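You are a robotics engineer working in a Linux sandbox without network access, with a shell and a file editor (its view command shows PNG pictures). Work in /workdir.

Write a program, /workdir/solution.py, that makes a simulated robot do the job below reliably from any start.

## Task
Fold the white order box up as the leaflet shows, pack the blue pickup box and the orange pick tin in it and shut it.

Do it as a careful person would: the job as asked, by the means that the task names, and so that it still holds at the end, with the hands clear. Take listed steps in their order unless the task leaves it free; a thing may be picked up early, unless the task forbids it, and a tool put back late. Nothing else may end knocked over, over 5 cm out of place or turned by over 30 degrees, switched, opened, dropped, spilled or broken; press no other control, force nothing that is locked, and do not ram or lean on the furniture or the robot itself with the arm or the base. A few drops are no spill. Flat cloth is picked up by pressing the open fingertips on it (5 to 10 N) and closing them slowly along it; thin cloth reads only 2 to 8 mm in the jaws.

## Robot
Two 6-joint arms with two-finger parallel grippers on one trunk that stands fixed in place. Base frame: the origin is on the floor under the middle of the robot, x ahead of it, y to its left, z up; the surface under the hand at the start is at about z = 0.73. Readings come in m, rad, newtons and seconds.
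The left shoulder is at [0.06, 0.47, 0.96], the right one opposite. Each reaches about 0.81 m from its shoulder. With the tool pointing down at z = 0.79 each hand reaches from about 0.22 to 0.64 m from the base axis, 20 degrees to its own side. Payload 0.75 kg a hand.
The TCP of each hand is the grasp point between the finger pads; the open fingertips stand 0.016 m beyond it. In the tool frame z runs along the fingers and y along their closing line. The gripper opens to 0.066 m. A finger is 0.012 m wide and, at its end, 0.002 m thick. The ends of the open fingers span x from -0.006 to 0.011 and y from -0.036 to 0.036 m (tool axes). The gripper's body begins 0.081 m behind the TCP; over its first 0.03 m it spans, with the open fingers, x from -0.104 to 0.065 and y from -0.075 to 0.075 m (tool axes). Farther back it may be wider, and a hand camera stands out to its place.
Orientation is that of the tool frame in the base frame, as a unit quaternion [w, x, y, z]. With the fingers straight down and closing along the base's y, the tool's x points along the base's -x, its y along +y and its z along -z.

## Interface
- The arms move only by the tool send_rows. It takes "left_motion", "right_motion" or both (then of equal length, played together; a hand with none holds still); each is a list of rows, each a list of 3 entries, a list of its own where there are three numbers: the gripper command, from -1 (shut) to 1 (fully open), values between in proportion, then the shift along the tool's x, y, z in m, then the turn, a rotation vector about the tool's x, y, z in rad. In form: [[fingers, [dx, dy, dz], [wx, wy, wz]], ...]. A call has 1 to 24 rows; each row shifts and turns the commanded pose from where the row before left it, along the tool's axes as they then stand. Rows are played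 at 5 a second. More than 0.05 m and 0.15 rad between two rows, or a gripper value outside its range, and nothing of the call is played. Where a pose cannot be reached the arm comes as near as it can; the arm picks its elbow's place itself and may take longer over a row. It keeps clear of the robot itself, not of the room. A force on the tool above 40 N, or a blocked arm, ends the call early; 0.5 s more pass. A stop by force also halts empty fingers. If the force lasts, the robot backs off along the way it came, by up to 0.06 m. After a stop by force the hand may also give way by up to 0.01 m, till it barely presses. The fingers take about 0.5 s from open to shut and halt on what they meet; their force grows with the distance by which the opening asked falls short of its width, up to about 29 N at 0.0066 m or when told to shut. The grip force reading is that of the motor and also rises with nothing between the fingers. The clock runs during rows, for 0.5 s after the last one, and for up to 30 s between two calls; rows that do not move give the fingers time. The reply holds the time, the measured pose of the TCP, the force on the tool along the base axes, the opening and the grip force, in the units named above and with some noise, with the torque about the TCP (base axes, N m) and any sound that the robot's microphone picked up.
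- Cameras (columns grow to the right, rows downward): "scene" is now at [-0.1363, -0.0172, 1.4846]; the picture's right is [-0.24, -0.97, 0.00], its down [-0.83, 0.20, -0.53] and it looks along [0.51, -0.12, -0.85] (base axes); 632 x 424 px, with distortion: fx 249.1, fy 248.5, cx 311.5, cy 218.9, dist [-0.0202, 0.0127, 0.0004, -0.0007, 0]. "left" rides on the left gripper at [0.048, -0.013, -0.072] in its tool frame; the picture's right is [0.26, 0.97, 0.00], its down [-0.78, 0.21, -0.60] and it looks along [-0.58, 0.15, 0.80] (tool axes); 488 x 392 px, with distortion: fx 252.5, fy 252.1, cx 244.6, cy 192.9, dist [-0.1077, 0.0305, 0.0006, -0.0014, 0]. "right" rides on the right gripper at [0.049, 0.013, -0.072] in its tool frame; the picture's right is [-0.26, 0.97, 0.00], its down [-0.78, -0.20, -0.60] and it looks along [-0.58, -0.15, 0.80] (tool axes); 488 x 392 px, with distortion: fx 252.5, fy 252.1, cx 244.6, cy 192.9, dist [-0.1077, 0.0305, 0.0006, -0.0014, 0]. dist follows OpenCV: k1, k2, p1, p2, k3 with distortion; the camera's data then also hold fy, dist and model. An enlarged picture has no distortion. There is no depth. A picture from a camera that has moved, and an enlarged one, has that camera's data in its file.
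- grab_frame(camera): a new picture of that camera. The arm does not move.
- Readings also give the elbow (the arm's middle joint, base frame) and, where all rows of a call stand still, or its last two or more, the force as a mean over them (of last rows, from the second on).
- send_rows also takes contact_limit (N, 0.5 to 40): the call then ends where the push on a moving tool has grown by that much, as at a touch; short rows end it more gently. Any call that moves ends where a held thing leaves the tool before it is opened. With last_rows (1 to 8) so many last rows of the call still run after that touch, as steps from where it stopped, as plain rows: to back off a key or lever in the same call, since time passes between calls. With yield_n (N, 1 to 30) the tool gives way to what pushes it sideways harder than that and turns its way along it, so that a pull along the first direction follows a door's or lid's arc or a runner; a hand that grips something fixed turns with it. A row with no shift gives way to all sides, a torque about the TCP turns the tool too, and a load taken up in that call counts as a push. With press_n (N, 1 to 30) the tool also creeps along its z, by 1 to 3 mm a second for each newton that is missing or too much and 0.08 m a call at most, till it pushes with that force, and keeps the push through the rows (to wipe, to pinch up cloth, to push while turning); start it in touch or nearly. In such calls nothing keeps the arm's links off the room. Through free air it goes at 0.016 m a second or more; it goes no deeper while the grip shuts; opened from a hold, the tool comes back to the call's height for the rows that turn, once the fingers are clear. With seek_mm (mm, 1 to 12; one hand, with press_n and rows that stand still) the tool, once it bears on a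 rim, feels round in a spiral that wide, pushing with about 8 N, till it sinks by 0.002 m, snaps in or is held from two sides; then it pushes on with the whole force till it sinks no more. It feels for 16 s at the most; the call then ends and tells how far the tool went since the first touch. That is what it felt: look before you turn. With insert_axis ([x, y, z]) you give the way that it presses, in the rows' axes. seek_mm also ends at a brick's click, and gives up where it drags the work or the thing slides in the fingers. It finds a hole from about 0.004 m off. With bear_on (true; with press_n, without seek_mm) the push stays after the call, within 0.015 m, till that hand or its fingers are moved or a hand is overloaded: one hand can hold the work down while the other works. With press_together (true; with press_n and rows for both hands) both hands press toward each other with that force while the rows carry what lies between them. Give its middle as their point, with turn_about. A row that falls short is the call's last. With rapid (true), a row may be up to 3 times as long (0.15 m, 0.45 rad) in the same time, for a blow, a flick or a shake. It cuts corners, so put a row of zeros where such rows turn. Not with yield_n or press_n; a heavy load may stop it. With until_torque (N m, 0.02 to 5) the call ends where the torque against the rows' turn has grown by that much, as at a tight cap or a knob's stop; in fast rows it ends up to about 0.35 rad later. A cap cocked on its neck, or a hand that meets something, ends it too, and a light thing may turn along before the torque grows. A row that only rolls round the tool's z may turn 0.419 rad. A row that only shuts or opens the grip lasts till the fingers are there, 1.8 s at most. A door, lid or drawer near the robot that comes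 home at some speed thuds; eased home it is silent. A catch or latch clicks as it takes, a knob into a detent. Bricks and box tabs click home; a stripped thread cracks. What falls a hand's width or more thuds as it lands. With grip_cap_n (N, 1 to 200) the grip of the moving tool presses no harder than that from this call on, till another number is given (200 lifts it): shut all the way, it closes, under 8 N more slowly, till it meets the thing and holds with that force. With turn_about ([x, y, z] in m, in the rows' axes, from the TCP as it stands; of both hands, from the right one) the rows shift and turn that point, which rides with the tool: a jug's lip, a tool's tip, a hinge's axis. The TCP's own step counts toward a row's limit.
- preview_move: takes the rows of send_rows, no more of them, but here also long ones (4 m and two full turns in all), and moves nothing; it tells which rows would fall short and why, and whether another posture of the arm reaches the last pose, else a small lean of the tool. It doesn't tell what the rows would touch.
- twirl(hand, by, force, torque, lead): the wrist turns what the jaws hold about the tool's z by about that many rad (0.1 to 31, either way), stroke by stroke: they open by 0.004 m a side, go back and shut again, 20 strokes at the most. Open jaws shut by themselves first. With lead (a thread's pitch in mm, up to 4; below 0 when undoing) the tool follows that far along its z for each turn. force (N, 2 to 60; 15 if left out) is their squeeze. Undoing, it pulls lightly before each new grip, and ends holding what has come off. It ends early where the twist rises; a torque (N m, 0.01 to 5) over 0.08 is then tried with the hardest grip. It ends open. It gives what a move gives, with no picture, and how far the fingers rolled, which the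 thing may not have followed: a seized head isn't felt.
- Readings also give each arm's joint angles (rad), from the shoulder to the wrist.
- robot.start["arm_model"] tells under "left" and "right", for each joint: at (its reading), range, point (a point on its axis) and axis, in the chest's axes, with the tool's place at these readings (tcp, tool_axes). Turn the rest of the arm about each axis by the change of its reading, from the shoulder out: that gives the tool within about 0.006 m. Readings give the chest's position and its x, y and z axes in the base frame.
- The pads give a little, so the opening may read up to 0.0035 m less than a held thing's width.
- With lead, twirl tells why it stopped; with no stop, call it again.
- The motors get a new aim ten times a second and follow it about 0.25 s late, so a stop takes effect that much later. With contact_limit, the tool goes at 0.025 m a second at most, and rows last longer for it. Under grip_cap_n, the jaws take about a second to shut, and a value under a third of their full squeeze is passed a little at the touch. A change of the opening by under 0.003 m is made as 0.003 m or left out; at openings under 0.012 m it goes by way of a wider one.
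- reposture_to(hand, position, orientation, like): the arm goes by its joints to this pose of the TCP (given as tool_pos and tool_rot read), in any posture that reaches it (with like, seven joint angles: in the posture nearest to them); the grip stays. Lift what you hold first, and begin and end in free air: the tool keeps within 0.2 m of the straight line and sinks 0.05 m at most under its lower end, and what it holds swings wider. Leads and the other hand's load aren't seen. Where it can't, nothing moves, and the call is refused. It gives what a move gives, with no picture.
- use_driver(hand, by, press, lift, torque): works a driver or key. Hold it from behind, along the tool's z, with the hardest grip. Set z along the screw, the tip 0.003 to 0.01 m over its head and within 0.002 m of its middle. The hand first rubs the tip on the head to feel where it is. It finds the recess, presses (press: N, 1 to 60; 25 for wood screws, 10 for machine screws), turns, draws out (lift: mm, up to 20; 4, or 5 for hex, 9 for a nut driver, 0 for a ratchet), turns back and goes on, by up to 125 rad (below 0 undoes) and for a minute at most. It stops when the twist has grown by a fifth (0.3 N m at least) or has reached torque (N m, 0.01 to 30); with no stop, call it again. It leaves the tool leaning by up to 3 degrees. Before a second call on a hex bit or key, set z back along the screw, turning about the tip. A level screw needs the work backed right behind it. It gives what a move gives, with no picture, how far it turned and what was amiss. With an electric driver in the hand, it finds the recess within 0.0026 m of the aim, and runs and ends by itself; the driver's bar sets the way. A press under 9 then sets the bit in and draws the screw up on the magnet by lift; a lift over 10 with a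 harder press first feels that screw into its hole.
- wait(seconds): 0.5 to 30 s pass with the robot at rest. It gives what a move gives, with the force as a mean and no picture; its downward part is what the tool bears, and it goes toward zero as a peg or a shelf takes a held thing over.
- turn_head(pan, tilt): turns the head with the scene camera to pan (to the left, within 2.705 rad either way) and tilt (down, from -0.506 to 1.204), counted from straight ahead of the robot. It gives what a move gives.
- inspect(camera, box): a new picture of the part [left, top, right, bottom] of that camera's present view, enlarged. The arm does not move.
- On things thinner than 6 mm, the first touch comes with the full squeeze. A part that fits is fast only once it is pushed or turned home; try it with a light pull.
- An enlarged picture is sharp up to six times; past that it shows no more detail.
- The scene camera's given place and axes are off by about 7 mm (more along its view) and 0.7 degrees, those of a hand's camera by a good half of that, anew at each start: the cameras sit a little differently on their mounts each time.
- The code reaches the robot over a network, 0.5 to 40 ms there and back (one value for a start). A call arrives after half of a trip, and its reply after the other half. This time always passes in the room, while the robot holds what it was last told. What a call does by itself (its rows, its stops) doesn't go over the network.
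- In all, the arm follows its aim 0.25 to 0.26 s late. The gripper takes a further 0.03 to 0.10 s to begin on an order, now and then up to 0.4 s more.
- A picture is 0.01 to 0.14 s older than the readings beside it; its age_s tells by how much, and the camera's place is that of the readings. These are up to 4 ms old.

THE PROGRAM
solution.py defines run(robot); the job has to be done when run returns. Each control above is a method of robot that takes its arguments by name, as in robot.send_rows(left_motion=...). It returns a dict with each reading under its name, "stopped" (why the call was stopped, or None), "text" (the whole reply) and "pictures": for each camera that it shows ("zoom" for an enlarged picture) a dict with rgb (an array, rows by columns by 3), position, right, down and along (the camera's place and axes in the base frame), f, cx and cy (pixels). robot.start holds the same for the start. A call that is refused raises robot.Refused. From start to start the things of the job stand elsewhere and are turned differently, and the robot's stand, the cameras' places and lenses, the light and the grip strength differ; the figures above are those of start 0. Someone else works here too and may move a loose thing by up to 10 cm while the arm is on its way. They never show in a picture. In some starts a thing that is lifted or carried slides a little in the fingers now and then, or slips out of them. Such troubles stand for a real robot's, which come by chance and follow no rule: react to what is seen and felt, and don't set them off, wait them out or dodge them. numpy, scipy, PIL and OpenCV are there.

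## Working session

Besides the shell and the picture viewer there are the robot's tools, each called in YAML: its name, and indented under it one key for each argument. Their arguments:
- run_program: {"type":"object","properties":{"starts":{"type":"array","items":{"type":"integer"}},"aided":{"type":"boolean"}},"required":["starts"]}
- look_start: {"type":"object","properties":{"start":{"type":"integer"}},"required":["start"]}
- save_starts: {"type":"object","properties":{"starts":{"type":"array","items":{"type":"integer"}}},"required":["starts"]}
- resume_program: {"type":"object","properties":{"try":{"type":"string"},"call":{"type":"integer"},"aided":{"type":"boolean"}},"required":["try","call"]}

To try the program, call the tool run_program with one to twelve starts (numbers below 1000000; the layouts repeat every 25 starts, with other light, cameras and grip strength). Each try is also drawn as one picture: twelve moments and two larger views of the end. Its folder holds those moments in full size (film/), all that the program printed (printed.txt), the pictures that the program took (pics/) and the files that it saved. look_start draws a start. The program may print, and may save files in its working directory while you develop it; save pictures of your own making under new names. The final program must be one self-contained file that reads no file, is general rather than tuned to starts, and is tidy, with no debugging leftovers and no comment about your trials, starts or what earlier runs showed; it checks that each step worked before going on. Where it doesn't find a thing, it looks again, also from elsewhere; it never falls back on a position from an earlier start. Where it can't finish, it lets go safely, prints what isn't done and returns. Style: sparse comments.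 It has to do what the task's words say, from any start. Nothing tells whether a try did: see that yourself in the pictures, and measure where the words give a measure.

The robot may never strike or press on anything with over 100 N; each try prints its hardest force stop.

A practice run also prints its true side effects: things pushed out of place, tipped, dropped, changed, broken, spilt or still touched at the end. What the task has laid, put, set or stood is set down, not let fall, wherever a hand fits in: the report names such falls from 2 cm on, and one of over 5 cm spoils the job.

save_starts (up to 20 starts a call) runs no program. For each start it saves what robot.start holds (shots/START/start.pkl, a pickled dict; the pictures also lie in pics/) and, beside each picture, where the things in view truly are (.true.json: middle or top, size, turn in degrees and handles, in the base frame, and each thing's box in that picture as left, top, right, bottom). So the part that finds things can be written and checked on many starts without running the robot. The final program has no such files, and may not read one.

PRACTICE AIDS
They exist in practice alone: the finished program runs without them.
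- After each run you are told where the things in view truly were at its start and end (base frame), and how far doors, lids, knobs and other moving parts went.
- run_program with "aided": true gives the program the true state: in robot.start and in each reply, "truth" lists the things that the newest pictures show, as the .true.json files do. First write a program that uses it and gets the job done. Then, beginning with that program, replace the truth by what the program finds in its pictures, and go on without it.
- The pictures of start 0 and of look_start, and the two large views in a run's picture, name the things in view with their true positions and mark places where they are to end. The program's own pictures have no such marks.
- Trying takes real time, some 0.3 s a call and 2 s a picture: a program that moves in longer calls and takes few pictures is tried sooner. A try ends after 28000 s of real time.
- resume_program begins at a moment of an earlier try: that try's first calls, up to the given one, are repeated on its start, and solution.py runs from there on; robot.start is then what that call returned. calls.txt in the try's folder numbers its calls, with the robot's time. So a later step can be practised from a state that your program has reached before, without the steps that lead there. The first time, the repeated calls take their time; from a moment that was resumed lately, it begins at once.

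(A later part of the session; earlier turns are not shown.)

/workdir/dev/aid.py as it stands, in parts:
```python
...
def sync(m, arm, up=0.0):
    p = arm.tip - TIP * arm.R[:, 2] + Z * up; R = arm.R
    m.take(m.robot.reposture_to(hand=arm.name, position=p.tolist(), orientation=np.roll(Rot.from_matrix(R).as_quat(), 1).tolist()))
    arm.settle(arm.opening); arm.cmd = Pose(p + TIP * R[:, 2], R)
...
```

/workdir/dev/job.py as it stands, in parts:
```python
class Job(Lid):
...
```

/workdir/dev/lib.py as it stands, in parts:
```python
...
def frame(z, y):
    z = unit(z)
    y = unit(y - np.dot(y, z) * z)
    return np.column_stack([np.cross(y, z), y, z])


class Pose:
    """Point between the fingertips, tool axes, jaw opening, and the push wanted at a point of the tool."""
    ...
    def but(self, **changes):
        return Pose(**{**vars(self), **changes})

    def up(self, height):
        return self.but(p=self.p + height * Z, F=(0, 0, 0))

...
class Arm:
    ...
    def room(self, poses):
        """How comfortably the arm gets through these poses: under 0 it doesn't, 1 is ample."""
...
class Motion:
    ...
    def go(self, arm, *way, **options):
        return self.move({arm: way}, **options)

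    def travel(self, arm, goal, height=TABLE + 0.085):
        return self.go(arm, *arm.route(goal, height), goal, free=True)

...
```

```bash
cd /workdir && cat dev/fold.py dev/steps.py
```

```text
MM = 0.001
# name: middle of the crease, way out from it, width, length (mm, box frame)
FLAPS = {'left side': ((-91.5, 0), (-1, 0), 50.3, 190), 'right side': ((91.5, 0), (1, 0), 50.3, 190),
         'lid flap': ((0, 328), (0, 1), 42, 166), 'front wall': ((0, -98.3), (0, -1), 103.7, 183)}


def sin(degrees):
    return np.sin(degrees * DEG)


def cos(degrees):
    return np.cos(degrees * DEG)


def moment(angle, rest=0.0):
    """What a crease of 190 mm takes to hold at this angle (N mm)."""
    return 230 * np.clip((angle - rest) / (rest * 2 / 3 + 13.5), 0, 1)


class Box:
    def __init__(self, c, yaw, angles=None):
        self.c, self.yaw, self.B = np.array([c[0], c[1], TABLE]), yaw, rotv(Z * yaw)
        self.angles = dict(angles or {})

    def at(self, u, v, z=0.0):
        return self.c + self.B @ np.array([u, v, z]) * MM

    def bent(self, back, lid):
        return Box(self.c, self.yaw, {**self.angles, 'back wall': back, 'lid': lid})

    def lid(self, u, s, n=0.0):
        """A point by the lid, and the lid's axes: across it, along it from its crease, and off its inner face."""
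        back = self.angles['back wall']
        L = self.B @ rotv(X * (back + self.angles['lid']) * DEG)
        return self.at(0, 94.9 + 50 * cos(back), 1.5 + 50 * sin(back)) + L @ [u, s, n] * MM, L

    def stages(self, goal, count):
        return [Box(self.c + (goal.c - self.c) * t, self.yaw + (goal.yaw - self.yaw) * t, self.angles) for t in np.linspace(0, 1, count)]


class Crease:
    """A crease that lies on the table, and a hand set to it that leans toward its shoulder."""

    def __init__(self, box, name, arm, along=0.0, lean=30):
        (u, v), out, self.width, self.length = FLAPS[name]
        self.name = name
        self.n = box.B @ np.array([*out, 0.0])
        self.a = np.cross(Z, self.n)
        self.a *= np.sign(self.a @ (arm.shoulder - box.at(u, v)))
        self.o = box.at(u, v) + self.a * along * MM
        self.flip = np.sign(np.cross(Z, self.n) @ self.a)
        self.lean = lean

    def tip(self, out, z, w, push=(0, 0), tilt=12, lean=None):
        """The outer fingertip so far outside the crease and above the table; a tilt raises the inner one."""
        lean = self.lean if lean is None else lean
        across = cos(tilt) * self.n - sin(tilt) * Z
        back = cos(lean) * (cos(tilt) * Z + sin(tilt) * self.n) + sin(lean) * self.a
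        p = self.o + (self.n * out + Z * (z + 5 * sin(lean))) * MM - across * w / 2
        return Pose(p, frame(-back, self.flip * across), w, push[0] * self.n + push[1] * Z, self.flip * Y * w / 2)

    def bend(self, angle, depth, w, rest=0.0, squeeze=0.0, tilt=12):
        """The finger holds the flap at this angle, its tip so far past the flap's edge."""
        along, normal = np.array([cos(angle), sin(angle)]), np.array([-sin(angle), cos(angle)])
        slope = min(tilt + 5, 90 - angle)
        tip = self.width * along - 1.5 * normal + [0, 1.5] - depth * np.array([sin(slope), cos(slope)])
        lever = self.width - depth * (slope < tilt + 5)
        push = moment(angle, rest) * self.length / 190 / lever * normal - squeeze * along
        return self.tip(tip[0], max(tip[1], 0), w, push, tilt)

    def anchor(self, arm):
        """Take the crease's place from where the fingertip has met the work."""
        at = arm.aim.at
        self.o = self.o + arm.tip + arm.R @ at - arm.aim.p - arm.aim.R @ at

    def felt(self, arm):
        """Where the outer fingertip is: outside the crease and above the table."""
        d = (arm.tip + arm.R @ (self.flip * Y) * arm.opening / 2 - self.o) / MM
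        return np.array([d @ self.n, d[2] - 5 * sin(self.lean)])


class Folder(Motion):
    def finger(self, arm, p, least=0, out=None, reach=0.565):
        """Shut fingers set on a point, leaning toward their shoulder as far as the reach asks."""
        out = unit((p - arm.shoulder) * [1, 1, 0]) if out is None else out
        for lean in np.arange(least, 60, 2) * DEG:
            z = out * np.sin(lean) - Z * np.cos(lean)
            if np.linalg.norm(p - HAND * z - arm.shoulder) < reach:
                break
        return Pose(p + Z * 0.005 * np.sin(lean), frame(z, np.cross(Z, out)), 0.0)

    def shift(self, box, goal, spots):
        """Slide the blank to the goal under two fingers."""
        stages = box.stages(goal, 4)
        ways = {}
        for arm, choice in zip(self.arms, spots):
            tracks = [[self.finger(arm, b.at(u, v, 3)) for b in stages] for u, v in choice]
            ways[arm] = max(tracks, key=lambda way: min(arm.room(way), 0.3))
        self.move({arm: arm.route(way[0].up(0.015), TABLE + 0.1) for arm, way in ways.items()}, free=True)
        self.move({arm: [way[0]] + [p.but(F=-9 * Z) for p in way + way[-1:] * 2] + [way[-1], way[-1].up(0.015)]
                   for arm, way in ways.items()}, step=0.012)
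        self.move({arm: [way[-1].up(0.08)] for arm, way in ways.items()})
class Sides(Folder):
    def hold(self, arm, p, press=17, lean=22, out=None):
        """Bring shut fingers over a point; gives the pose that presses on it."""
        return self.finger(arm, p, lean, out).but(F=-press * Z)

    def against(self, arm, way, other, hold, **options):
        """Move one hand while the other holds the work against its push."""
        return self.move({arm: way, other: [hold.but(F=hold.F - 0.6 * p.F * [1, 1, 0]) for p in way]}, **options)

    def engage(self, arm, c, rest, w, other, hold, push):
        """Pin the blank with one hand; slide a fingertip of the other along the table to the flap's edge."""
        edge = c.width * (cos(rest) - 0.3 * sin(rest))
        away = c.width + 10
        self.move({arm: arm.route(c.tip(away, 30, w), TABLE + 0.09), other: other.route(hold.up(0.03), TABLE + 0.09)}, free=True)
        self.move({arm: [c.tip(away, 12, w)], other: [hold.up(0.012)]}, free=True, step=0.008)
        self.move({arm: [c.tip(away, 0, w), c.tip(away, 0, w, (0, -5))], other: [hold.up(0), hold]}, step=0.005)
        self.against(arm, [c.tip(edge + 5, 0, w, (-3, -4)), c.tip(edge, 0, w, (-6, -4)), c.tip(edge, 0, w, (-push, -4))], other, hold)
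        self.note('engaged', c, arm)
        c.anchor(arm)
        return edge

    def pry(self, c, rest, inside, arm, other, hold, push):
        """Break in a crease that lies this far inside the flap's own, by lifting the blank at the flap's edge."""
        w = 0.05
        span = inside + self.engage(arm, c, rest, w, other, hold, push)
        need = 270 / span
        lift = lambda t: c.tip(span * cos(t) - inside, span * sin(t), w, (-push * cos(t) - need * sin(t), need * cos(t) - push * sin(t)))
        self.against(arm, [lift(t) for t in (1.5, 4, 7, 11, 16, 21, 26, 31, 36, 37)], other, hold)
        self.note('pried', c, arm, 'wall top', 'inner wall')
        self.against(arm, [lift(t) for t in (30, 22, 14, 8, 4)], other, hold)
        self.against(arm, [c.tip(c.width, 15, w), c.tip(c.width + 15, 15, w)], other, hold)
        self.move({arm: [arm.aim.up(0.06)], other: [hold.up(0), hold.up(0.08)]})

    def pry_side(self, box, name, arm, other):
        rest = box.angles[name]
        hold = self.hold(other, box.at(-120 * np.sign(FLAPS[name][0][0]), 0, 3))
        self.pry(Crease(box, name, arm, 0, 22), rest, 183, arm, other, hold, 10 if rest < 4 else 6)

    def sweep(self, box, name, arm, other, top=142):
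        """Fold a side in, far enough over for it to spring back upright."""
        c, w, rest = Crease(box, name, arm, 20), 0.036, box.angles[name]
        hold = self.hold(other, box.at(-40 * np.sign(FLAPS[name][0][0]), 60 * other.side, 3), 17, 28, -other.side * box.B @ Y)
        self.engage(arm, c, rest, w, other, hold, 7)
        for pair in np.reshape(np.r_[rest + 6, rest + 14, np.linspace(rest + 24, top, 11), top], (-1, 2)):
            way = [c.bend(t, min(15, c.width * sin(rest) + 0.3 * (t - rest)), w, rest, 8 * cos(min(1.2 * t, 90))) for t in pair]
            self.against(arm, way, other, hold)
            arm.lean_in()
        self.note('swept', c, arm)
        arm.bias = np.zeros(6)
        self.against(arm, [c.bend(t, 15, w, 75) for t in np.linspace(top - 10, 68, 5)] + [c.tip(26, 70, w)], other, hold)
        self.move({arm: [arm.aim.up(0.02)], other: [hold.up(0), hold.up(0.09)]})

    def ear(self, box, s, e, lean, top=162):
        """One finger takes an ear round by its free end, then the jaws pinch it toward its side; s and e tell the corner."""
        def pose(angle, push=1.3):
            late = np.clip(angle / 90, 0, 1)
            r = (56 - 0.33 * lean) * (1 - late) + 38 * late
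            w = min(60, 2 * r * sin(angle) - 8) if angle > 90 else np.clip(1.2 * angle, 0, 60)
            p = box.at(s * (99.5 - r * sin(angle) + w / 2), -1.8 + e * (93.2 + r * cos(angle)), 27)
            R = frame([0, -e * sin(lean), -cos(lean)], X * e)
            return Pose(p, box.B @ R, w * MM, box.B @ [-s * cos(angle), -e * sin(angle), 0] * push * (angle < 140))
        return ([pose(-36, 0)] + [pose(t) for t in (-10, 5, 20, 35, 50, 50, 65, 80, 95, 110, 125, 140, 152, top, top, top, top)],
                [pose(t, 0) for t in (140, 115, 90, 65)])

    def ears(self, box, e, arm, other):
        hold = self.hold(other, box.at(8, -75 if e > 0 else 62, 3), 15, 32, box.B @ Y * e)
        for s in (1, -1):
            way, back = max((self.ear(box, s, e, lean) for lean in (30, 20, 10, 38, 45)), key=lambda ways: min(arm.room(ways[0]), 0.3))
            name = ('left ' if s < 0 else 'right ') + ('back' if e > 0 else 'front') + ' ear'
            if s > 0:
                self.move({arm: arm.route(way[0].up(0.045), TABLE + 0.09), other: other.route(hold.up(0.012), TABLE + 0.09)}, free=True)
                self.move({arm: way[:1], other: [hold.up(0), hold]}, step=0.015)
            else:
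                self.go(arm, *arm.route(way[0], TABLE + 0.085))
            self.go(arm, *way)
            self.note('round %.1f' % (arm.opening * 1000), None, None, name, name.split()[0] + ' side')
            self.go(arm, *back, back[-1].up(0.06))
            self.note('rest', None, None, name, name.split()[0] + ' side')
        self.go(other, hold.up(0), hold.up(0.09))

    def astride(self, box, s, v):
        """Shut jaws at the foot of a side wall, leaning so that they hold it upright."""
        return Pose(box.at(s * 92.5, v, 9), frame(box.B @ [s * sin(9), -sin(30), -cos(30)], box.B @ X), 0.0)

    def pinch(self, arm, take):
        self.go(arm, *[take.but(w=w).up(w / 8) for w in (0.054, 0.054, 0.04, 0.02, 0, 0, 0, 0, 0, 0, 0)], grip_cap_n=14, step=0.02)

    def unpinch(self, arm, take):
        self.go(arm, take, *[take.but(w=w).up(h) for w, h in ((0, 0), (0.012, 0.001), (0.014, 0.002), (0.02, 0.012), (0.034, 0.025))],
                take.but(w=0.04).up(0.08), step=0.02)

    def tip_tray(self, box, arm, other):
        """Break in the front crease: the front wall is pinned and the tray is tipped by its near side, pinched upright."""
        hold = self.hold(other, box.at(0, -120, 3), 17, 34, box.B @ Y)
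        take, hinge = self.astride(box, -1, 28), box.at(0, -98.3, 1.5)

        def tipped(angle):
            Q = rotv(box.B @ X * angle * DEG)
            return Pose(hinge + Q @ (take.p - hinge), Q @ take.R, 0.0, Q @ Z * 2.2 * (angle > 0))
        self.move({arm: arm.route(take.but(w=0.054).up(0.065), TABLE + 0.09), other: other.route(hold.up(0.012), TABLE + 0.09)}, free=True)
        self.go(other, hold.up(0), hold)
        self.pinch(arm, take)
        self.note('gripped %.1f' % (arm.opening * 1000), None, None, 'left side', 'front wall')
        self.go(arm, *[tipped(t) for t in np.linspace(5, 40, 8)], tipped(40))
        self.note('tipped', None, None, 'left side', 'front wall', 'back wall')
        self.go(arm, *[tipped(t) for t in np.linspace(34, 0, 6)], take, take.up(-0.003).but(F=-15 * Z))
        self.go(other, hold.up(0), hold.up(0.06))

    def roll(self, box, arm, other):
        """Stand the front wall up and roll its inner wall over the ears."""
        c = Crease(box, 'front wall', arm, 25, 20)
        names = 'wall top', 'inner wall', 'left side', 'right side', 'left front ear', 'right front ear'
        near, far = self.astride(box, -1, 28), self.astride(box, 1, 15)

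        def lead(out, z, tilt, w, push=(0, 0)):
            """The leading fingertip at this place; the other trails it."""
            pose = c.tip(out + w * cos(tilt), z - w * sin(tilt), w * MM, push, tilt, 22 * (1 - tilt / 45))
            return pose.but(at=-pose.at)

        def over(angle, r, tilt, w, need=7):
            return lead(-3 - 4 * min(angle / 135, 1) - r * sin(angle) + 2 * cos(angle), 53 + r * cos(angle) + 2 * sin(angle), tilt, w,
                        (-need * max(cos(angle), 0), -need * sin(angle)))

        def say(tag):
            self.note('%s w%.1f N%.0f z%.1f Fz%.0f' % (tag, arm.opening * 1000, arm.squeeze, arm.tip[2] * 1000 - 730, arm.push()[2]), None, None, 'front wall', *names[:4])
        self.travel(arm, lead(122, 16, 45, 0), TABLE + 0.09)
        hold = other.aim
        arc = lambda t, r: lead(r * cos(t), r * sin(t) + 1.5, 45, 0, (-2.8 * sin(t), 2.8 * cos(t)))
        for tag, way in (('under', [lead(122, 7, 45, 0), lead(108, 7, 45, 0), lead(96, 7, 45, 0)]), (90, [arc(12, 93), arc(20, 90), arc(30, 86), arc(45, 84), arc(60, 84), arc(75, 84), arc(90, 84)]),
                         (75, [over(10, 33, 45, 20), over(25, 34, 45, 42), over(40, 35, 45, 56), over(55, 35, 42, 58), over(76, 35, 33, 56)])):
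            self.against(arm, way, other, hold)
            say(tag)
        self.unpinch(other, near)
        say('let go')
        self.travel(other, far.but(w=0.054).up(0.07), TABLE + 0.085)
        self.pinch(other, far)
        self.go(other, far.up(-0.003).but(F=-8 * Z))
        say('far')
        self.go(arm, over(85, 35, 28, 52), over(92, 35, 24, 49), over(105, 35, 17, 46), over(120, 36, 9, 42))
        say(120)
        self.go(arm, over(135, 40, 0, 40), over(146, 47, -4, 36), over(152, 53, -5, 33), lead(-29, 3, -5, 33), lead(-29, 3, -5, 33), grip_cap_n=200)
        say(150)
        vice = lambda w, tilt, z: lead(0, 0, tilt, w).but(p=lead(-max(w, 10) / 2 + 2, z, 0, 0).p)
        self.clicks = 0
        self.go(arm, *[vice(w, tilt, 3) for w, tilt in ((26, -5), (20, -3), (14, -1), (7, 1), (0, 3), (0, 5), (0, 5))])
        say('shut')
        for _ in range(4):
            if arm.opening < 0.0105:
                break
            self.go(arm, *[vice(0, tilt, 3) for tilt in (0, -5, -5, 0, 6, 6)])
            say('rock')
        self.unpinch(other, far)
        self.go(arm, *[vice(0, 0, 3)] * 3, grip_cap_n=10)
        first = arm.tip
        for attempt, v in enumerate((-91, -91, -87, -95, -89)):
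            press = self.hold(other, box.at(70, v, 52) + (arm.tip - first) * [1, 1, 0], 16 + 3 * attempt, 35, box.B @ [-sin(12), -cos(12), 0])
            self.travel(other, press.up(0.018), TABLE + (0.07 if attempt else 0.085))
            self.go(other, press.up(0), press, press, step=0.007)
            say('press')
            if not self.clicks:
                self.release(arm, vice(0, 0, 3), 0.014)
                self.go(arm, *[vice(0, 0, 3)] * 6, grip_cap_n=10)
                say('again')
            self.go(other, press.up(0), press.up(0.018))
            if self.clicks:
                break
        self.go(other, press.up(0.03).but(p=press.p + box.B @ [0, 0.1, 0.05]))
        self.release(arm, vice(0, 0, 3), 0.026)
        self.go(arm, arm.aim.up(0.07))
        say('rolled')
        if not self.clicks:
            raise Failed('the tabs of the front wall did not click in')
```

```bash
cd /workdir && cat dev/lid.py dev/aid.py dev/job.py mk.sh dev/i7.py dev/i8.py
```

```text
class Lid(Sides):
    def on_flap(self, box, flap, w=0.0, r=12):
        """Jaws on the faces of the lid's flap, leaning toward the left arm."""
        way = np.array([0, cos(flap), sin(flap)])
        p, L = box.lid(*([0, 183.2, 0] + r * way))
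        return Pose(p, L @ frame(sin(25) * X - cos(25) * way, np.cross(way, X)), w)

    def on_front(self, box, tilt=0, w=0.0):
        """Jaws on the faces of the front wall, with the tray tipped on that wall's foot."""
        Q, foot = rotv(box.B @ X * tilt * DEG), box.at(0, -100)
        return Pose(foot + Q @ (box.at(-40, -95, 24) - foot), Q @ frame(box.B @ [sin(25), 0, -cos(25)], box.B @ Y), w)

    def carry(self, arm, box, goal, flap, r):
        """Swing the box round by its flap."""
        self.go(arm, *[self.on_flap(b, flap, r=r) for b in box.stages(goal, 16)], free=True)
        seen = self.note('turned', None, None, 'back wall', 'lid', 'lid flap')
        off = (goal.c - seen.c) @ goal.B @ X * goal.B @ X
        self.go(arm, *[arm.aim.but(p=arm.aim.p + off)] * 2)

    def raise_lid(self, box, arm, other, goal):
        """Stand the back wall and the lid up, and turn the box to the goal by the flap."""
        names = 'back wall', 'lid', 'lid flap'
        at = lambda back, lid, flap=0, r=12: self.on_flap(box.bent(back, lid), flap, r=r)
        take, hold = at(10, 0).but(p=box.at(0, 327, 84), w=JAWS), self.on_front(box)
        self.move({arm: arm.route(take.back(0.06), TABLE + 0.09), other: other.route(hold.but(w=0.045).up(0.05), TABLE + 0.085)}, free=True)
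        self.go(other, hold.but(w=0.045), free=True, step=0.015)
        self.go(other, *[hold.but(w=w) for w in (0.03, 0.015, 0, 0)], grip_cap_n=200)
        self.note('front %.1f' % (other.opening * 1000), None, None, 'wall top', 'inner wall')
        self.go(other, *[self.on_front(box, t) for t in (3, 6, 10, 14, 14)])
        take = take.but(p=take.p + (other.tip - other.aim.p) @ box.B @ Y * box.B @ Y)
        self.go(arm, take, *[take.but(w=w) for w in (0.04, 0.02, 0, 0)], step=0.02)
        self.note('gripped %.1f' % (arm.opening * 1000), None, None, *names)
        self.move({arm: [take.but(w=0).toward(at(13, 7), t) for t in (0.25, 0.5, 0.75, 1, 1)], other: [self.on_front(box, t) for t in (10, 6, 3, 0, -2)]})
        slip = (other.tip - other.aim.p) @ box.B @ Y
        box = Box(box.at(0, slip / MM), box.yaw)
        for tag, way in (('A', [at(t, 7 + (t - 13) / 7, 0, 12 + t / 4.5) for t in range(20, 93, 8)] + [at(92, 25, 0, 32)]),
                         ('B', [at(92 - 50 * t, 25 + 65 * t, -20 * t, 32 - 10 * t) for t in np.linspace(0.15, 1, 7)]),
                         ('D', [at(44, t, 0, 20) for t in (68, 53)])):
            self.go(arm, *way, free=tag != 'A')
            self.note('%s %.1f %s' % (tag, arm.opening * 1000, (box.B.T @ (arm.tip - arm.aim.p) * 1000).round()), None, None, *names)
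        self.go(other, hold)
        self.release(other, hold, 0.03)
        self.go(other, hold.but(w=0.03).up(0.04), self.finger(other, box.at(0, -200, 80), 26).but(w=0.03), self.finger(other, np.array([0.33, -0.3, 0.87])))
        self.carry(arm, box.bent(44, 53), goal, 0, 20)

    def on_wing(self, box, side, angle, w=0.0):
        """Jaws on the faces of a wing, from its upper end."""
        way = np.array([side * cos(angle), 0, sin(angle)])
        p, L = box.lid(*([87.3 * side, 140, 0] + 17 * way))
        return Pose(p, L @ frame(-cos(62) * way - sin(62) * Y, np.cross(way, Y)), w)

    def round_wing(self, box, side, u, n, w, tilt, push=0):
        """Jaws across the lid's edge, with the finger behind the lid so far out from the wing's crease and off the lid."""
        across, way = np.array([side * sin(tilt), 0, cos(tilt)]), np.array([side * cos(tilt), 0, -sin(tilt)])
        p, L = box.lid(*([(87.3 + u) * side, 110, n] + across * w / 2))
        return Pose(p, L @ frame(-cos(20) * way - sin(20) * Y, side * across), w * MM, -side * push * L @ X)

    def both(self, way, **options):
        return self.move({arm: way(-arm.side) for arm in self.arms}, **options)

    def tell(self, tag):
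        box = self.look()
        return self.note('%s %s' % (tag, [(round(a.opening * 1000), (box.B.T @ (a.tip - a.aim.p) * 1000).round().astype(int).tolist()) for a in self.arms]),
                         None, None, 'back wall', 'lid', 'left lid wing', 'right lid wing', 'lid flap')

    def roll_wings(self):
        """Roll the wings in by their faces."""
        left, right = self.arms
        box = self.tell('standing')
        wing = lambda *more: self.on_wing(box, *more)
        self.go(right, *right.route(wing(1, 0, JAWS).back(0.05).up(0.02), TABLE + 0.2))
        for arm in (right, left):
            wide = wing(-arm.side, 0, JAWS)
            if arm is left:
                self.release(left, left.aim, 0.04)
                self.go(left, left.aim.back(0.052), wide.back(0.1))
            self.go(arm, wide.back(0.045), free=True)
            self.go(arm, wide, *[wide.but(w=w) for w in (0.04, 0.02, 0, 0)], step=0.02)
        self.tell('taken')
        for a, b in (((0, 0), (60, 60)), ((60, 60), (142, 45)), ((142, 45), (70, 70)), ((70, 70), (60, 142)), ((60, 142), (68, 68))):
            self.both(lambda side: [wing(side, t) for t in np.linspace(a[side > 0], b[side > 0], 10)])
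        self.tell('rolled')
        box = box.bent(box.angles['back wall'] - 3, box.angles['lid'] - 6)
        self.both(lambda side: [wing(side, 68, w).back(d) for w, d in ((0, 0), (0.02, 0), (0.03, 0), (0.03, 0), (0.03, 0.045))])

    def pinch_wings(self, goal):
        """Pinch the wings flat on the lid, so that they spring back square."""
        box = self.tell('free')
        at = lambda *more: self.round_wing(box, *more)
        self.both(lambda side: [at(side, 35, -28, 66, 25).up(0.07), at(side, 15, -28, 66, 25)], free=True)
        self.both(lambda side: [at(side, -10, -28, 66, 25), at(side, -10, -10, 54, 25), at(side, -10, 5, 44, 25), at(side, -10, 12, 40, 25)], step=0.015)
        self.tell('backed')
        self.zoom(box, 130, 200)
        self.both(lambda side: [at(side, u, 12, w, t, 6) for u, w, t in ((-12, 36, 17), (-14, 33, 8), (-18, 30, 0), (-23, 26, 0))])
        self.tell('round')
        self.both(lambda side: [at(side, u, 12, w, 0, f) for u, w, f in ((-25, 20, 5), (-25, 12, 4), (-25, 0, 2), (-25, 0, 0), (-25, 0, 0), (-25, 0, 0))])
        self.tell('pinched')
        self.zoom(box, 130, 200)
        box = goal.bent(42, 56)
        self.both(lambda side: [at(side, -22, -2, 0, 0)] * 2, step=0.015)
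        return lambda side: [at(side, u, n, w, 0) for u, n, w in ((-22, -3, 20), (-20, -3, 34), (-10, -3, 36), (5, -7, 40), (40, -12, 45))]

    def fold_flap(self, leave, goal):
        """Fold the flap in while the other hand holds the lid, and turn the box to the goal by it."""
        left, right = self.arms
        self.go(left, *leave(-1))
        box = self.tell('held')
        wide = self.on_flap(box, 0, JAWS)
        self.go(left, left.aim.up(0.1), *left.route(wide.back(0.05), wide.back(0.05).p[2])[1:], free=True)
        self.go(left, wide, *[wide.but(w=w) for w in (0.04, 0.02, 0, 0)], step=0.02)
        self.tell('flap')
        self.go(left, *[self.on_flap(box, t) for t in np.linspace(10, 115, 10)])
        self.tell('folded')
        self.go(left, *[self.on_flap(box, t) for t in np.linspace(105, 55, 5)])
        self.go(right, *leave(1), self.finger(right, np.array([0.33, -0.3, 0.9])))
        box = self.tell('let go')
        self.go(left, self.on_flap(box.bent(38, 46), 58))
        self.carry(left, box.bent(38, 46), goal, 58, 12)
        self.release(left, left.aim, 0.04)
        out = left.aim.back(0.04)
        self.go(left, out, out.but(p=out.p + goal.B @ [-0.13, 0, 0]), self.finger(left, np.array([0.3, 0.36, 0.95])))
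        self.tell('turned back')

    def pack(self, box, centre, yaw, size, spots):
        arm = self.right
        grips = []
        for (u, v, turn), lean, flip in itertools.product(spots, (0, 10, -10, 20, -20), (0, 180)):
            hand = frame([sin(lean), 0, -cos(lean)], Y)
            for again in (0, 180):
                take = Pose(centre + Z * (0.006 - size[2] / 2), rotv(Z * (yaw + flip * DEG)) @ hand)
                put = Pose(box.at(u, v, 9), box.B @ rotv(Z * (turn + again) * DEG) @ hand, 0.0)
                way = [take.up(0.11).toward(put.up(0.11), t) for t in np.linspace(0, 1, 8)]
                swing = np.linalg.norm(logr(take.R.T @ put.R))
                grips.append((min(arm.room([take, *way, put]), 0.4) - 0.002 * abs(lean) - 0.03 * swing, take, put))
        _, take, put = max(grips, key=lambda grip: grip[0])
        self.travel(arm, take.up(0.05), TABLE + 0.1)
        self.go(arm, take, free=True, step=0.015)
        self.go(arm, *[take.but(w=0)] * 6, grip_cap_n=12)
        print('held', arm.opening, arm.squeeze)
        self.go(arm, take.but(w=0).up(0.08), put.up(0.085), put.up(0.02), free=True)
        self.go(arm, put.up(-0.002), put.up(-0.002), step=0.006)
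        self.release(arm, put, size[1] + 0.012)
        self.go(arm, arm.aim.up(0.09))

    def shut(self, box):
        """One hand brings the lid down and backs the box; the other tucks the flap in."""
        left, right = self.arms
        stop = self.finger(right, box.at(0, -104, 28), 50, box.B @ Y)

        def behind(v, push=0):
            across = box.B @ [0, -sin(48), cos(48)]
            return Pose(box.at(0, v, 32) + across * JAWS / 2, frame(box.B @ [0, -cos(48), -sin(48)], -across), JAWS, -push * box.B @ Y, Y * JAWS / 2)

        def tuck(gape, s, push=0, press=0):
            lid = box.bent(90, 90 - gape)
            across = box.B @ [0, sin(83), cos(83)]
            p, L = lid.lid(0, s, JAWS / MM * sin(gape + 7) - 1.5)
            return Pose(p + across * JAWS / 2, frame(box.B @ [0, cos(83), -sin(83)], -across), JAWS, -push * L @ Y - press * Z)

        def folded(gape, flap, push):
            return tuck(gape, 184.7 + 66 * sin(gape + 7) * cos(flap) / sin(flap), push)
        self.move({left: left.route(behind(260), TABLE + 0.09), right: right.route(stop.back(0.015), TABLE + 0.09)}, free=True)
        self.go(right, stop, step=0.008)
        self.against(left, [behind(v, 0 if v > 190 else 4) for v in (220, 195, 180, 165, 150, 135, 120, 110, 102, 97, 97)], right, stop)
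        self.tell('lowered')
        self.zoom(box, 0, 160)
        self.go(right, stop.back(0.05), tuck(32, 290).up(0.02), tuck(32, 250).up(0.04), tuck(32, 208).up(0.04), tuck(32, 208).up(0.018), free=True)
        self.go(right, tuck(32, 208), tuck(21, 210), step=0.012)
        self.tell('on lid')
        for way in ([(20, 60, 1), (19, 70, 4), (18, 85, 7)], [(17, 100, 8), (16, 110, 9)], [(14, 112, 9), (12, 112, 10), (10, 110, 10), (8, 108, 10)]):
            self.move({right: [folded(*step) for step in way], left: [behind(97, step[2]) for step in way]})
            self.tell(way[-1])
        self.zoom(box, 0, 160)
        self.move({right: [tuck(7, 190, 0, 2), tuck(6, 206, 0, 3), tuck(3, 208, 0, 4), tuck(0, 208, 0, 6), tuck(0, 208, 0, 14), tuck(0, 208, 0, 14)], left: [behind(97), behind(102)]})
        self.tell('pressed')
        self.move({right: [tuck(0, 208), tuck(0, 212).up(0.08)], left: [behind(150).up(0.06)]})
        self.tell('shut')
        self.zoom(box, 0, 160)
np.set_printoptions(precision=3, suppress=True, linewidth=200)
def sync(m, arm, up=0.0):
    p = arm.tip - TIP * arm.R[:, 2] + Z * up; R = arm.R
    m.take(m.robot.reposture_to(hand=arm.name, position=p.tolist(), orientation=np.roll(Rot.from_matrix(R).as_quat(), 1).tolist()))
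    arm.settle(arm.opening); arm.cmd = Pose(p + TIP * R[:, 2], R)
class Truth:
    def __init__(s, m):
        s.m = m; s.T = {}; take = m.take; s.add(m.robot.start)
        def t(r):
            for l in r.get('text', '').splitlines():
                if 'heard' in l: print('  ', l)
            s.add(r); return take(r)
        m.take = t
    def add(s, r):
        for t in r.get('truth', []): s.T[t['name'].replace('white order box ', '')] = t
    def look(s, cam='scene'):
        r = s.m.robot.grab_frame(camera=cam); s.add(r); s.fresh = {t['name'].replace('white order box ', '') for t in r.get('truth', [])}; return s.pose()
    def pose(s):
        c = np.array(s.T['inside']['top']); c[2] = TABLE
        if 'front wall' not in s.T or 'back wall' not in s.T: return c, rotv(Z * s.T['inside']['yaw'] * DEG)
        l = np.array(s.T['back wall']['pivot']) - np.array(s.T['front wall']['pivot'])
        a, b = np.arctan2(-l[0], l[1]), s.T['inside']['yaw'] * DEG
        return c, rotv(Z * (a if abs(a - b) < 0.6 * DEG else b))
    def __getitem__(s, k): return s.T[k]['now'] if k in s.T else None
    def say(s, a, tag, *parts):
        c, B = s.pose()
        print(tag, *[s[p] for p in parts], f"w{a.opening*1000:.1f}/{a.squeeze}", 'M', (B.T @ a.torque).round(1), 'F', (B.T @ a.force).round(0).astype(int), 'e', (1000 * B.T @ (a.tip - a.aim.p)).round(0).astype(int), s.T['inside']['top'], round(np.degrees(logr(B)[2])))
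class Job(Lid):
    def __init__(s, robot):
        super().__init__(robot); s.T = Truth(s)
    def shift(s, box, goal, spots):
        super().shift(box, goal, spots); s.goal = goal
    def look(s, cam='scene'):
        if type(s.robot).__name__ == 'Mock' and hasattr(s, 'goal'):
            s.z = 0; return Box(s.goal.c, s.goal.yaw, {**{k: v['now'] for k, v in s.T.T.items() if 'now' in v}, **getattr(s, 'fake', {})})
        c, B = s.T.look(cam); s.z = s.T.T['inside']['top'][2]
        return Box(c, logr(B)[2], {k: v['now'] for k, v in s.T.T.items() if 'now' in v})
    def park(s, arm):
        s.travel(arm, s.finger(arm, np.array([0.33, -0.33 if arm is s.right else 0.47, 0.93])), 0.86)
    def zoom(s, box, v=0, size=150):
        pic = s.robot.grab_frame(camera='scene')['pictures']['scene']
        d = box.at(0, v, 20) - pic['position']; z = d @ pic['along']
        x, y = pic['cx'] + pic['f'] * (d @ pic['right']) / z, pic['cy'] + pic['f'] * (d @ pic['down']) / z
        s.T.add(s.robot.inspect(camera='scene', box=[int(x - size / 2), int(y - size / 3), int(x + size / 2), int(y + size / 3)]))
    def note(s, tag, c=None, arm=None, *names):
        b = s.look(); t = ''
        if c: F = arm.push(); t = f"{c.name} {b.angles.get(c.name)} at {c.felt(arm).round().astype(int)} F{np.round([F @ c.n, F @ c.a, F[2]]).astype(int)}"
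        print(tag, t, *[b.angles.get(n) if n in getattr(s.T, 'fresh', ()) else '?' for n in names], (b.c[:2] * 1000).round().astype(int), round(s.z * 1000 - 733), round(b.yaw / DEG))
        return b
def resumed(robot, c, yaw, **fake):
    j = Job(robot)
    if type(robot).__name__ == 'Mock':
        j.goal = Box(c, yaw * DEG); j.fake = {k.replace('_', ' '): v for k, v in fake.items()}
    else:
        for a in j.arms: sync(j, a, 0.005)
    return j
def guarded(f):
    def run(robot):
        try: f(robot)
        except Failed as e:
            import traceback
            print('FAILED', str(e)[:230], [f'{x.name}:{x.lineno}' for x in traceback.extract_tb(e.__traceback__)][1:-1])
    return run
cat dev/lib.py dev/fold.py dev/steps.py dev/lid.py dev/aid.py dev/job.py "$@" > solution.py
@guarded
def run(robot):
    j = resumed(robot, (0.345, 0.01), -90, back_wall=38, lid=46)
    face, side = Box((0.33, 0.01), -90 * DEG), Box((0.37, 0.03), -5 * DEG)
    leave = j.pinch_wings(face); j.goal = face; j.fake = {"back wall": 42, "lid": 56}
    j.fold_flap(leave, side); j.goal = side
    for name, spots in (('blue pickup box', [(-28, -15, 90)]), ('orange pick tin', [(38, -20, 90)])):
        box = j.look(); t = j.T.T[name]
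        j.pack(box, np.array(t['centre']), t['yaw'] * DEG, t['size'], spots)
    j.shut(j.look())
@guarded
def run(robot):
    j = resumed(robot, (0.378, -0.003), -4, back_wall=38, lid=46)
    j.shut(j.look())
```

```bash
cd /workdir && cat runs/066_start10/printed.txt | cut -c1-220; python mont.py 066 zoom; ls runs/066_start10/pics | head -30; cat mont.py
```

```text
lowered [(66, [-5, -3, -2]), (0, [-3, 1, -4])]  85.7 65.8 95.8 103.3 58.3 [378  -8] 0 -5
on lid [(66, [-5, -4, -2]), (66, [-1, 1, -1])]  85.8 72.7 95.8 103.3 58.5 [378  -8] 0 -5
(18, 85, 7) [(66, [-6, -6, -2]), (66, [-2, 5, -4])]  85.7 76.2 95.7 103.2 103.7 [378  -8] 0 -5
(16, 110, 9) [(66, [-7, -6, -2]), (66, [-1, 2, -3])]  86.0 78.3 95.6 103.0 121.9 [378  -8] 0 -5
(8, 108, 10) [(66, [-5, -3, -2]), (66, [2, 8, 8])]  86.1 79.9 95.3 102.9 122.1 [378  -8] 0 -5
pressed [(66, [-3, 2, -6]), (66, [-2, 19, 16])]  86.8 82.4 95.3 102.8 122.3 [378  -8] 0 -5
shut [(66, [0, 1, -5]), (66, [-3, -1, -3])]  83.3 64.4 95.3 102.8 71.0 [378  -8] 0 -5
runs/066_start10 3
461_scene.json
461_scene.png
464_scene.json
464_scene.png
471_scene.json
471_scene.png
472_scene.json
472_scene.png
473_scene.json
473_scene.png
474_zoom.json
474_zoom.png
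479_scene.json
479_scene.png
480_scene.json
480_scene.png
483_scene.json
483_scene.png
484_scene.json
484_scene.png
487_scene.json
487_scene.png
488_scene.json
488_scene.png
491_scene.json
491_scene.png
492_scene.json
492_scene.png
493_scene.json
493_scene.png
import sys,glob,cv2,numpy as np
d=sorted(glob.glob('runs/*'))[-1] if sys.argv[1]=='last' else glob.glob('runs/%s*'%sys.argv[1])[0]
pat=sys.argv[2] if len(sys.argv)>2 else 'zoom'
f=sorted(x for x in glob.glob(d+'/pics/*.png') if any(p in x.split('/')[-1] for p in pat.split(',')) and '000_' not in x)
if len(sys.argv)>3: f=eval('f['+sys.argv[3]+']')
W=int(sys.argv[4]) if len(sys.argv)>4 else 520
ims=[]
for x in f:
    im=cv2.imread(x); im=cv2.resize(im,(W,int(W*0.7)),interpolation=cv2.INTER_AREA); im=(255*(im/255.)**0.8).astype(np.uint8)
    cv2.putText(im,x.split('/')[-1][:-4],(4,16),0,0.5,(0,255,255),1); ims.append(im)
n=min(len(ims),1600//W if len(ims)!=4 else 2)
while len(ims)%n: ims.append(ims[0]*0)
cv2.imwrite('v/m.png',np.vstack([np.hstack(ims[i:i+n]) for i in range(0,len(ims),n)])); print(d,len(f))
```

View /workdir/v/m.png

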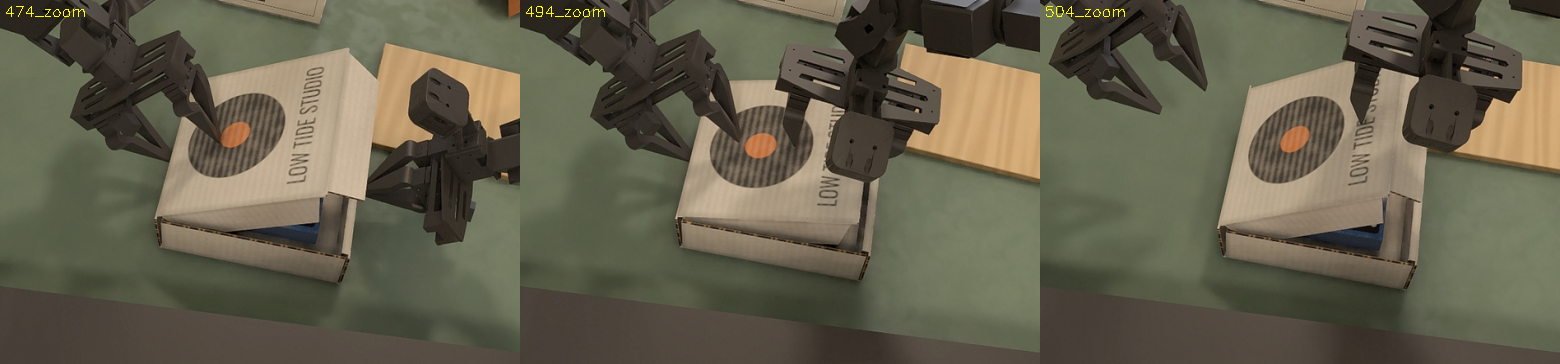

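```bash
cd /workdir && ls runs/066_start10 runs/066_start10/film; tail -50 runs/066_start10/calls.txt | cut -c1-150; cat dev/aid.py | head -3; cat rect.py | head -60
```

```text
runs/066_start10:
calls.txt
film
film.png
pics
printed.txt
solution.py

runs/066_start10/film:
00_289s.png
01_325s.png
02_365s.png
03_376s.png
04_376s.png
05_383s.png
06_384s.png
07_385s.png
08_387s.png
09_389s.png
10_391s.png
11_391s.png
409 363.1 s preview_move
410 364.6 s send_rows
411 364.6 s preview_move
412 365.6 s send_rows
413 365.6 s preview_move
414 366.8 s send_rows
415 366.8 s grab_frame
416 367.6 s reposture_to
417 368.4 s reposture_to
418 368.4 s grab_frame
419 368.4 s preview_move
420 372.4 s send_rows
421 372.4 s preview_move
422 373.4 s send_rows
423 373.4 s preview_move
424 376.3 s send_rows
425 376.4 s grab_frame
426 376.4 s grab_frame
427 376.4 s grab_frame
428 376.5 s inspect
429 376.5 s preview_move
430 381.1 s send_rows
431 381.1 s preview_move
432 382.6 s send_rows
433 382.7 s grab_frame
434 382.7 s grab_frame
435 382.8 s preview_move
436 384.0 s send_rows
437 384.0 s grab_frame
438 384.1 s grab_frame
439 384.1 s preview_move
440 385.1 s send_rows
441 385.1 s grab_frame
442 385.1 s grab_frame
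443 385.2 s preview_move
444 386.5 s send_rows
445 386.6 s grab_frame
446 386.6 s grab_frame
447 386.6 s grab_frame
448 386.7 s inspect
449 386.7 s preview_move
450 389.1 s send_rows
451 389.1 s grab_frame
452 389.1 s grab_frame
453 389.2 s preview_move
454 391.1 s send_rows
455 391.1 s grab_frame
456 391.2 s grab_frame
457 391.2 s grab_frame
458 391.3 s inspect
np.set_printoptions(precision=3, suppress=True, linewidth=200)
def sync(m, arm, up=0.0):
    p = arm.tip - TIP * arm.R[:, 2] + Z * up; R = arm.R
import json,cv2,numpy as np,sys
def load(p):
    j=json.load(open(p.replace('.png','.json'))); j['rgb']=cv2.imread(p)[...,::-1]; return j
def project(pic,P):
    d=np.asarray(P,float)-np.array(pic['position'])
    z=d@np.array(pic['along']); x=d@np.array(pic['right'])/z; y=d@np.array(pic['down'])/z
    if 'dist' in pic:
        k1,k2,p1,p2,k3=pic['dist']; r2=x*x+y*y; g=1+k1*r2+k2*r2*r2+k3*r2**3
        x,y=x*g+2*p1*x*y+p2*(r2+2*x*x), y*g+p1*(r2+2*y*y)+2*p2*x*y
    return np.stack([pic['f']*x+pic['cx'],pic.get('fy',pic['f'])*y+pic['cy']],-1)
def rect(pic,c,a,z=0.733,res=0.0004,ur=(-0.17,0.17),vr=(-0.23,0.39)):
    u=np.arange(ur[1],ur[0],-res); v=np.arange(vr[1],vr[0],-res)
    U,V=np.meshgrid(u,v,indexing='ij')
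    P=np.stack([c[0]+U*np.cos(a)-V*np.sin(a),c[1]+U*np.sin(a)+V*np.cos(a),U*0+z],-1)
    m=project(pic,P).astype(np.float32)
    return cv2.remap(np.ascontiguousarray(pic['rgb']),m[...,0],m[...,1],cv2.INTER_CUBIC)
if __name__=='__main__':
    cv2.imwrite('v/a.png',rect(load('runs/004_start10/pics/015_zoom.png'),(0.447,0.115),np.radians(2.1))[...,::-1])
```

View /workdir/runs/066_start10/pics/494_zoom.png

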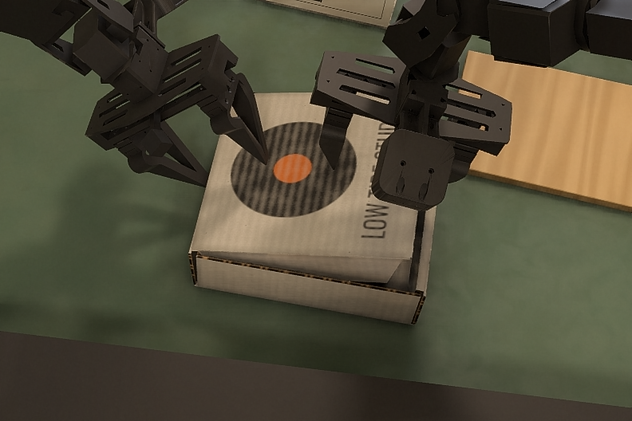

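```bash
cd /workdir && cat > dev/i9.py <<'EOF'
@guarded
def run(robot):
    j = Job(robot)
    def dump():
        for cam in ('scene', 'left', 'right'):
            r = robot.grab_frame(camera=cam)
            for t in r.get('truth', []):
                if 'leaflet' not in t['name'] and 'shirt' not in t['name']: print(cam, {k: v for k, v in t.items() if k in ('name', 'now', 'top', 'centre', 'yaw', 'pivot')})
    dump()
    left = j.left
    sync(j, left, 0.03)
    j.go(left, left.aim.up(0.08))
    goal = Pose(np.array([0.55, 0.10, 0.80]), frame([-0.1, -0.8, -0.6], [0.8, -0.1, 0]))
    for R in (frame([0.1, -0.8, -0.6], X), frame([0.1, -0.8, -0.6], -X)):
        print(left.room([goal.but(R=R)]))
    goal = max((goal.but(R=frame([0.0, -0.8, -0.6], s * X)) for s in (1, -1)), key=lambda g: left.room([g]))
    j.travel(left, goal, 0.88)
    robot.grab_frame(camera='left')
    robot.inspect(camera='left', box=[0, 50, 300, 290]); robot.inspect(camera='left', box=[188, 50, 488, 290])
EOF
sh mk.sh dev/i9.py; python mock.py 10 | cut -c1-200 | tail -5
```

```text
   heard: click
0.9980874277233622
0.9980874277233622
   heard: click
   heard: click
```

resume_program:
  try: "066_start10"
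  call: 444
  aided: true

```text
start 10: the program ran to its end; ended at 393 s after 11 calls; force stops 0; side effects: wj box lid is still touched; wj box flap is still touched; picture: runs/067_start10/film.png
truly, at the start (base frame, m): white order box middle [0.447, 0.113, 0.731], turned 2.0 degrees; blue pickup box middle [0.499, -0.257, 0.749], turned -179.0 degrees; white order box inside top [0.447, 0.115, 0.733], turned 2.0 degrees; orange pick tin middle [0.501, -0.17, 0.747], turned 173.0 degrees; white order box left side middle [0.33, 0.109, 0.731], turned to 0.0 degrees (shut 90.0, open 0.0); white order box inner wall middle [0.453, -0.065, 0.731], turned to 0.0 degrees (shut 90.0, open 0.0); order board middle [0.5, -0.215, 0.734], turned 178.0 degrees; white order box wall top middle [0.452, -0.037, 0.731], turned to -0.0 degrees (shut 90.0, open 0.0); white order box left front ear middle [0.335, -0.013, 0.731], turned to -0.0 degrees (shut 90.0, open 0.0); white order box left back ear middle [0.326, 0.23, 0.731], turned to 0.0 degrees (shut 90.0, open 0.0); white order box front wall middle [0.451, -0.009, 0.731], turned to -0.0 degrees (shut 90.0, open 0.0); white order box back wall middle [0.443, 0.235, 0.731], turned to -0.0 degrees (shut 90.0, open 0.0); white order box right front ear middle [0.568, -0.005, 0.731], turned to -0.0 degrees (shut 90.0, open 0.0); white order box left lid wing middle [0.332, 0.351, 0.731], turned to 0.0 degrees (shut 90.0, open 0.0); white order box right side middle [0.564, 0.117, 0.731], turned to 0.0 degrees (shut 90.0, open 0.0); white order box lid middle [0.438, 0.351, 0.731], turned to 0.0 degrees (shut 90.0, open 0.0)
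truly, at the end (base frame, m): white order box middle [0.375, 0.002, 0.731], turned -4.0 degrees; white order box lid flap middle [0.37, -0.072, 0.8], turned to 115.3 degrees (shut 90.0, open 0.0); white order box lid middle [0.376, 0.012, 0.801], turned to 81.3 degrees (shut 90.0, open 0.0); white order box wall top middle [0.369, -0.091, 0.782], turned to 80.8 degrees (shut 90.0, open 0.0); white order box inner wall middle [0.369, -0.087, 0.758], turned to 98.3 degrees (shut 90.0, open 0.0); white order box front wall middle [0.369, -0.094, 0.757], turned to 89.5 degrees (shut 90.0, open 0.0); white order box right lid wing middle [0.458, -0.001, 0.783], turned to 102.8 degrees (shut 90.0, open 0.0); white order box left lid wing middle [0.29, 0.01, 0.782], turned to 95.3 degrees (shut 90.0, open 0.0); white order box right back ear middle [0.445, 0.091, 0.757], turned to 89.3 degrees (shut 90.0, open 0.0); white order box right side middle [0.467, -0.004, 0.757], turned to 88.8 degrees (shut 90.0, open 0.0); white order box left side middle [0.283, 0.008, 0.757], turned to 88.8 degrees (shut 90.0, open 0.0); white order box back wall middle [0.382, 0.1, 0.757], turned to 86.4 degrees (shut 90.0, open 0.0); order box leaflet middle [0.756, 0.132, 0.863], turned -100.0 degrees; order board middle [0.514, -0.223, 0.734], turned 171.0 degrees; orange cloth middle [0.769, -0.264, 0.749], its own corners [[0.675, -0.298, 0.731], [0.746, -0.343, 0.731], [0.796, -0.229, 0.753], [0.72, -0.237, 0.731]], 22% lying open
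truly, parts that move: white order box left side turns from 90 (shut) to 0 (open) degrees: 0 at the start, 0 to 88.8 on the way, 88.8 at the end; white order box inner wall turns from 90 (shut) to 0 (open) degrees: 0 at the start, 0 to 98.3 on the way, 98.3 at the end; white order box wall top turns from 90 (shut) to 0 (open) degrees: -0 at the start, -0 to 80.8 on the way, 80.8 at the end; white order box left front ear turns from 90 (shut) to 0 (open) degrees: -0 at the start, -0 to -0 on the way, -0 at the end; white order box left back ear turns from 90 (shut) to 0 (open) degrees: 0 at the start, 0 to 89.3 on the way, 89.3 at the end; white order box front wall turns from 90 (shut) to 0 (open) degrees: -0 at the start, -0 to 89.5 on the way, 89.5 at the end; white order box back wall turns from 90 (shut) to 0 (open) degrees: -0 at the start, -0 to 86.4 on the way, 86.4 at the end; white order box right front ear turns from 90 (shut) to 0 (open) degrees: -0 at the start, -0 to -0 on the way, -0 at the end
er box inside', 'top': [0.38, -0.007, 0.733], 'yaw': -4.0}
left {'name': 'orange pick tin', 'centre': [0.419, -0.029, 0.741], 'yaw': -93.0}
left {'name': 'white order box back wall', 'centre': [0.387, 0.089, 0.757], 'pivot': [0.386, 0.088, 0.731], 'now': 86.1}
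left {'name': 'white order box lid', 'centre': [0.381, 0.002, 0.803], 'pivot': [0.387, 0.091, 0.781], 'now': 79.9}
left {'name': 'white order box wall top', 'centre': [0.373, -0.102, 0.782], 'pivot': [0.373, -0.106, 0.782], 'now': 80.8}
left {'name': 'white order box right back ear', 'centre': [0.45, 0.08, 0.757], 'pivot': [0.478, 0.078, 0.757], 'now': 89.3}
left {'name': 'white order box inner wall', 'centre': [0.374, -0.098, 0.758], 'pivot': [0.374, -0.099, 0.783], 'now': 98.3}
left {'name': 'white order box right lid wing', 'centre': [0.462, -0.011, 0.786], 'pivot': [0.467, -0.004, 0.803], 'now': 102.9}
left {'name': 'white order box left lid wing', 'centre': [0.295, 0.0, 0.785], 'pivot': [0.294, 0.008, 0.803], 'now': 95.3}
left {'name': 'white order box right side', 'centre': [0.472, -0.015, 0.757], 'pivot': [0.471, -0.015, 0.731], 'now': 88.8}
left {'name': 'white order box left side', 'centre': [0.288, -0.003, 0.757], 'pivot': [0.289, -0.003, 0.731], 'now': 88.8}
left {'name': 'order board', 'centre': [0.514, -0.223, 0.734], 'yaw': 171.0}
right {'name': 'white order box', 'centre': [0.38, -0.009, 0.731], 'yaw': -4.0}
right {'name': 'white order box lid flap', 'centre': [0.375, -0.08, 0.806], 'pivot': [0.375, -0.086, 0.825], 'now': 122.1}
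right {'name': 'white order box back wall', 'centre': [0.387, 0.089, 0.757], 'pivot': [0.386, 0.088, 0.731], 'now': 86.1}
right {'name': 'white order box lid', 'centre': [0.381, 0.002, 0.803], 'pivot': [0.387, 0.091, 0.781], 'now': 79.9}
right {'name': 'white order box wall top', 'centre': [0.373, -0.102, 0.782], 'pivot': [0.373, -0.106, 0.782], 'now': 80.8}
right {'name': 'white order box inner wall', 'centre': [0.374, -0.098, 0.758], 'pivot': [0.374, -0.099, 0.783], 'now': 98.3}
right {'name': 'white order box front wall', 'centre': [0.373, -0.105, 0.757], 'pivot': [0.373, -0.105, 0.732], 'now': 89.5}
right {'name': 'white order box left lid wing', 'centre': [0.295, 0.0, 0.785], 'pivot': [0.294, 0.008, 0.803], 'now': 95.3}
right {'name': 'white order box left side', 'centre': [0.288, -0.002, 0.757], 'pivot': [0.289, -0.003, 0.731], 'now': 88.8}
right {'name': 'order board', 'centre': [0.514, -0.223, 0.734], 'yaw': 171.0}
0.9980874277233622
0.9980874277233622
```

```bash
cd /workdir && ls runs/067_start10/pics | tail -14; python mont.py 067 left,right,zoom -5: 520
```

```text
494_scene.json
494_scene.png
495_left.json
495_left.png
496_right.json
496_right.png
502_left.json
502_left.png
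503_zoom.json
503_zoom.png
504_zoom.json
504_zoom.png
runs/067_start10 5
```

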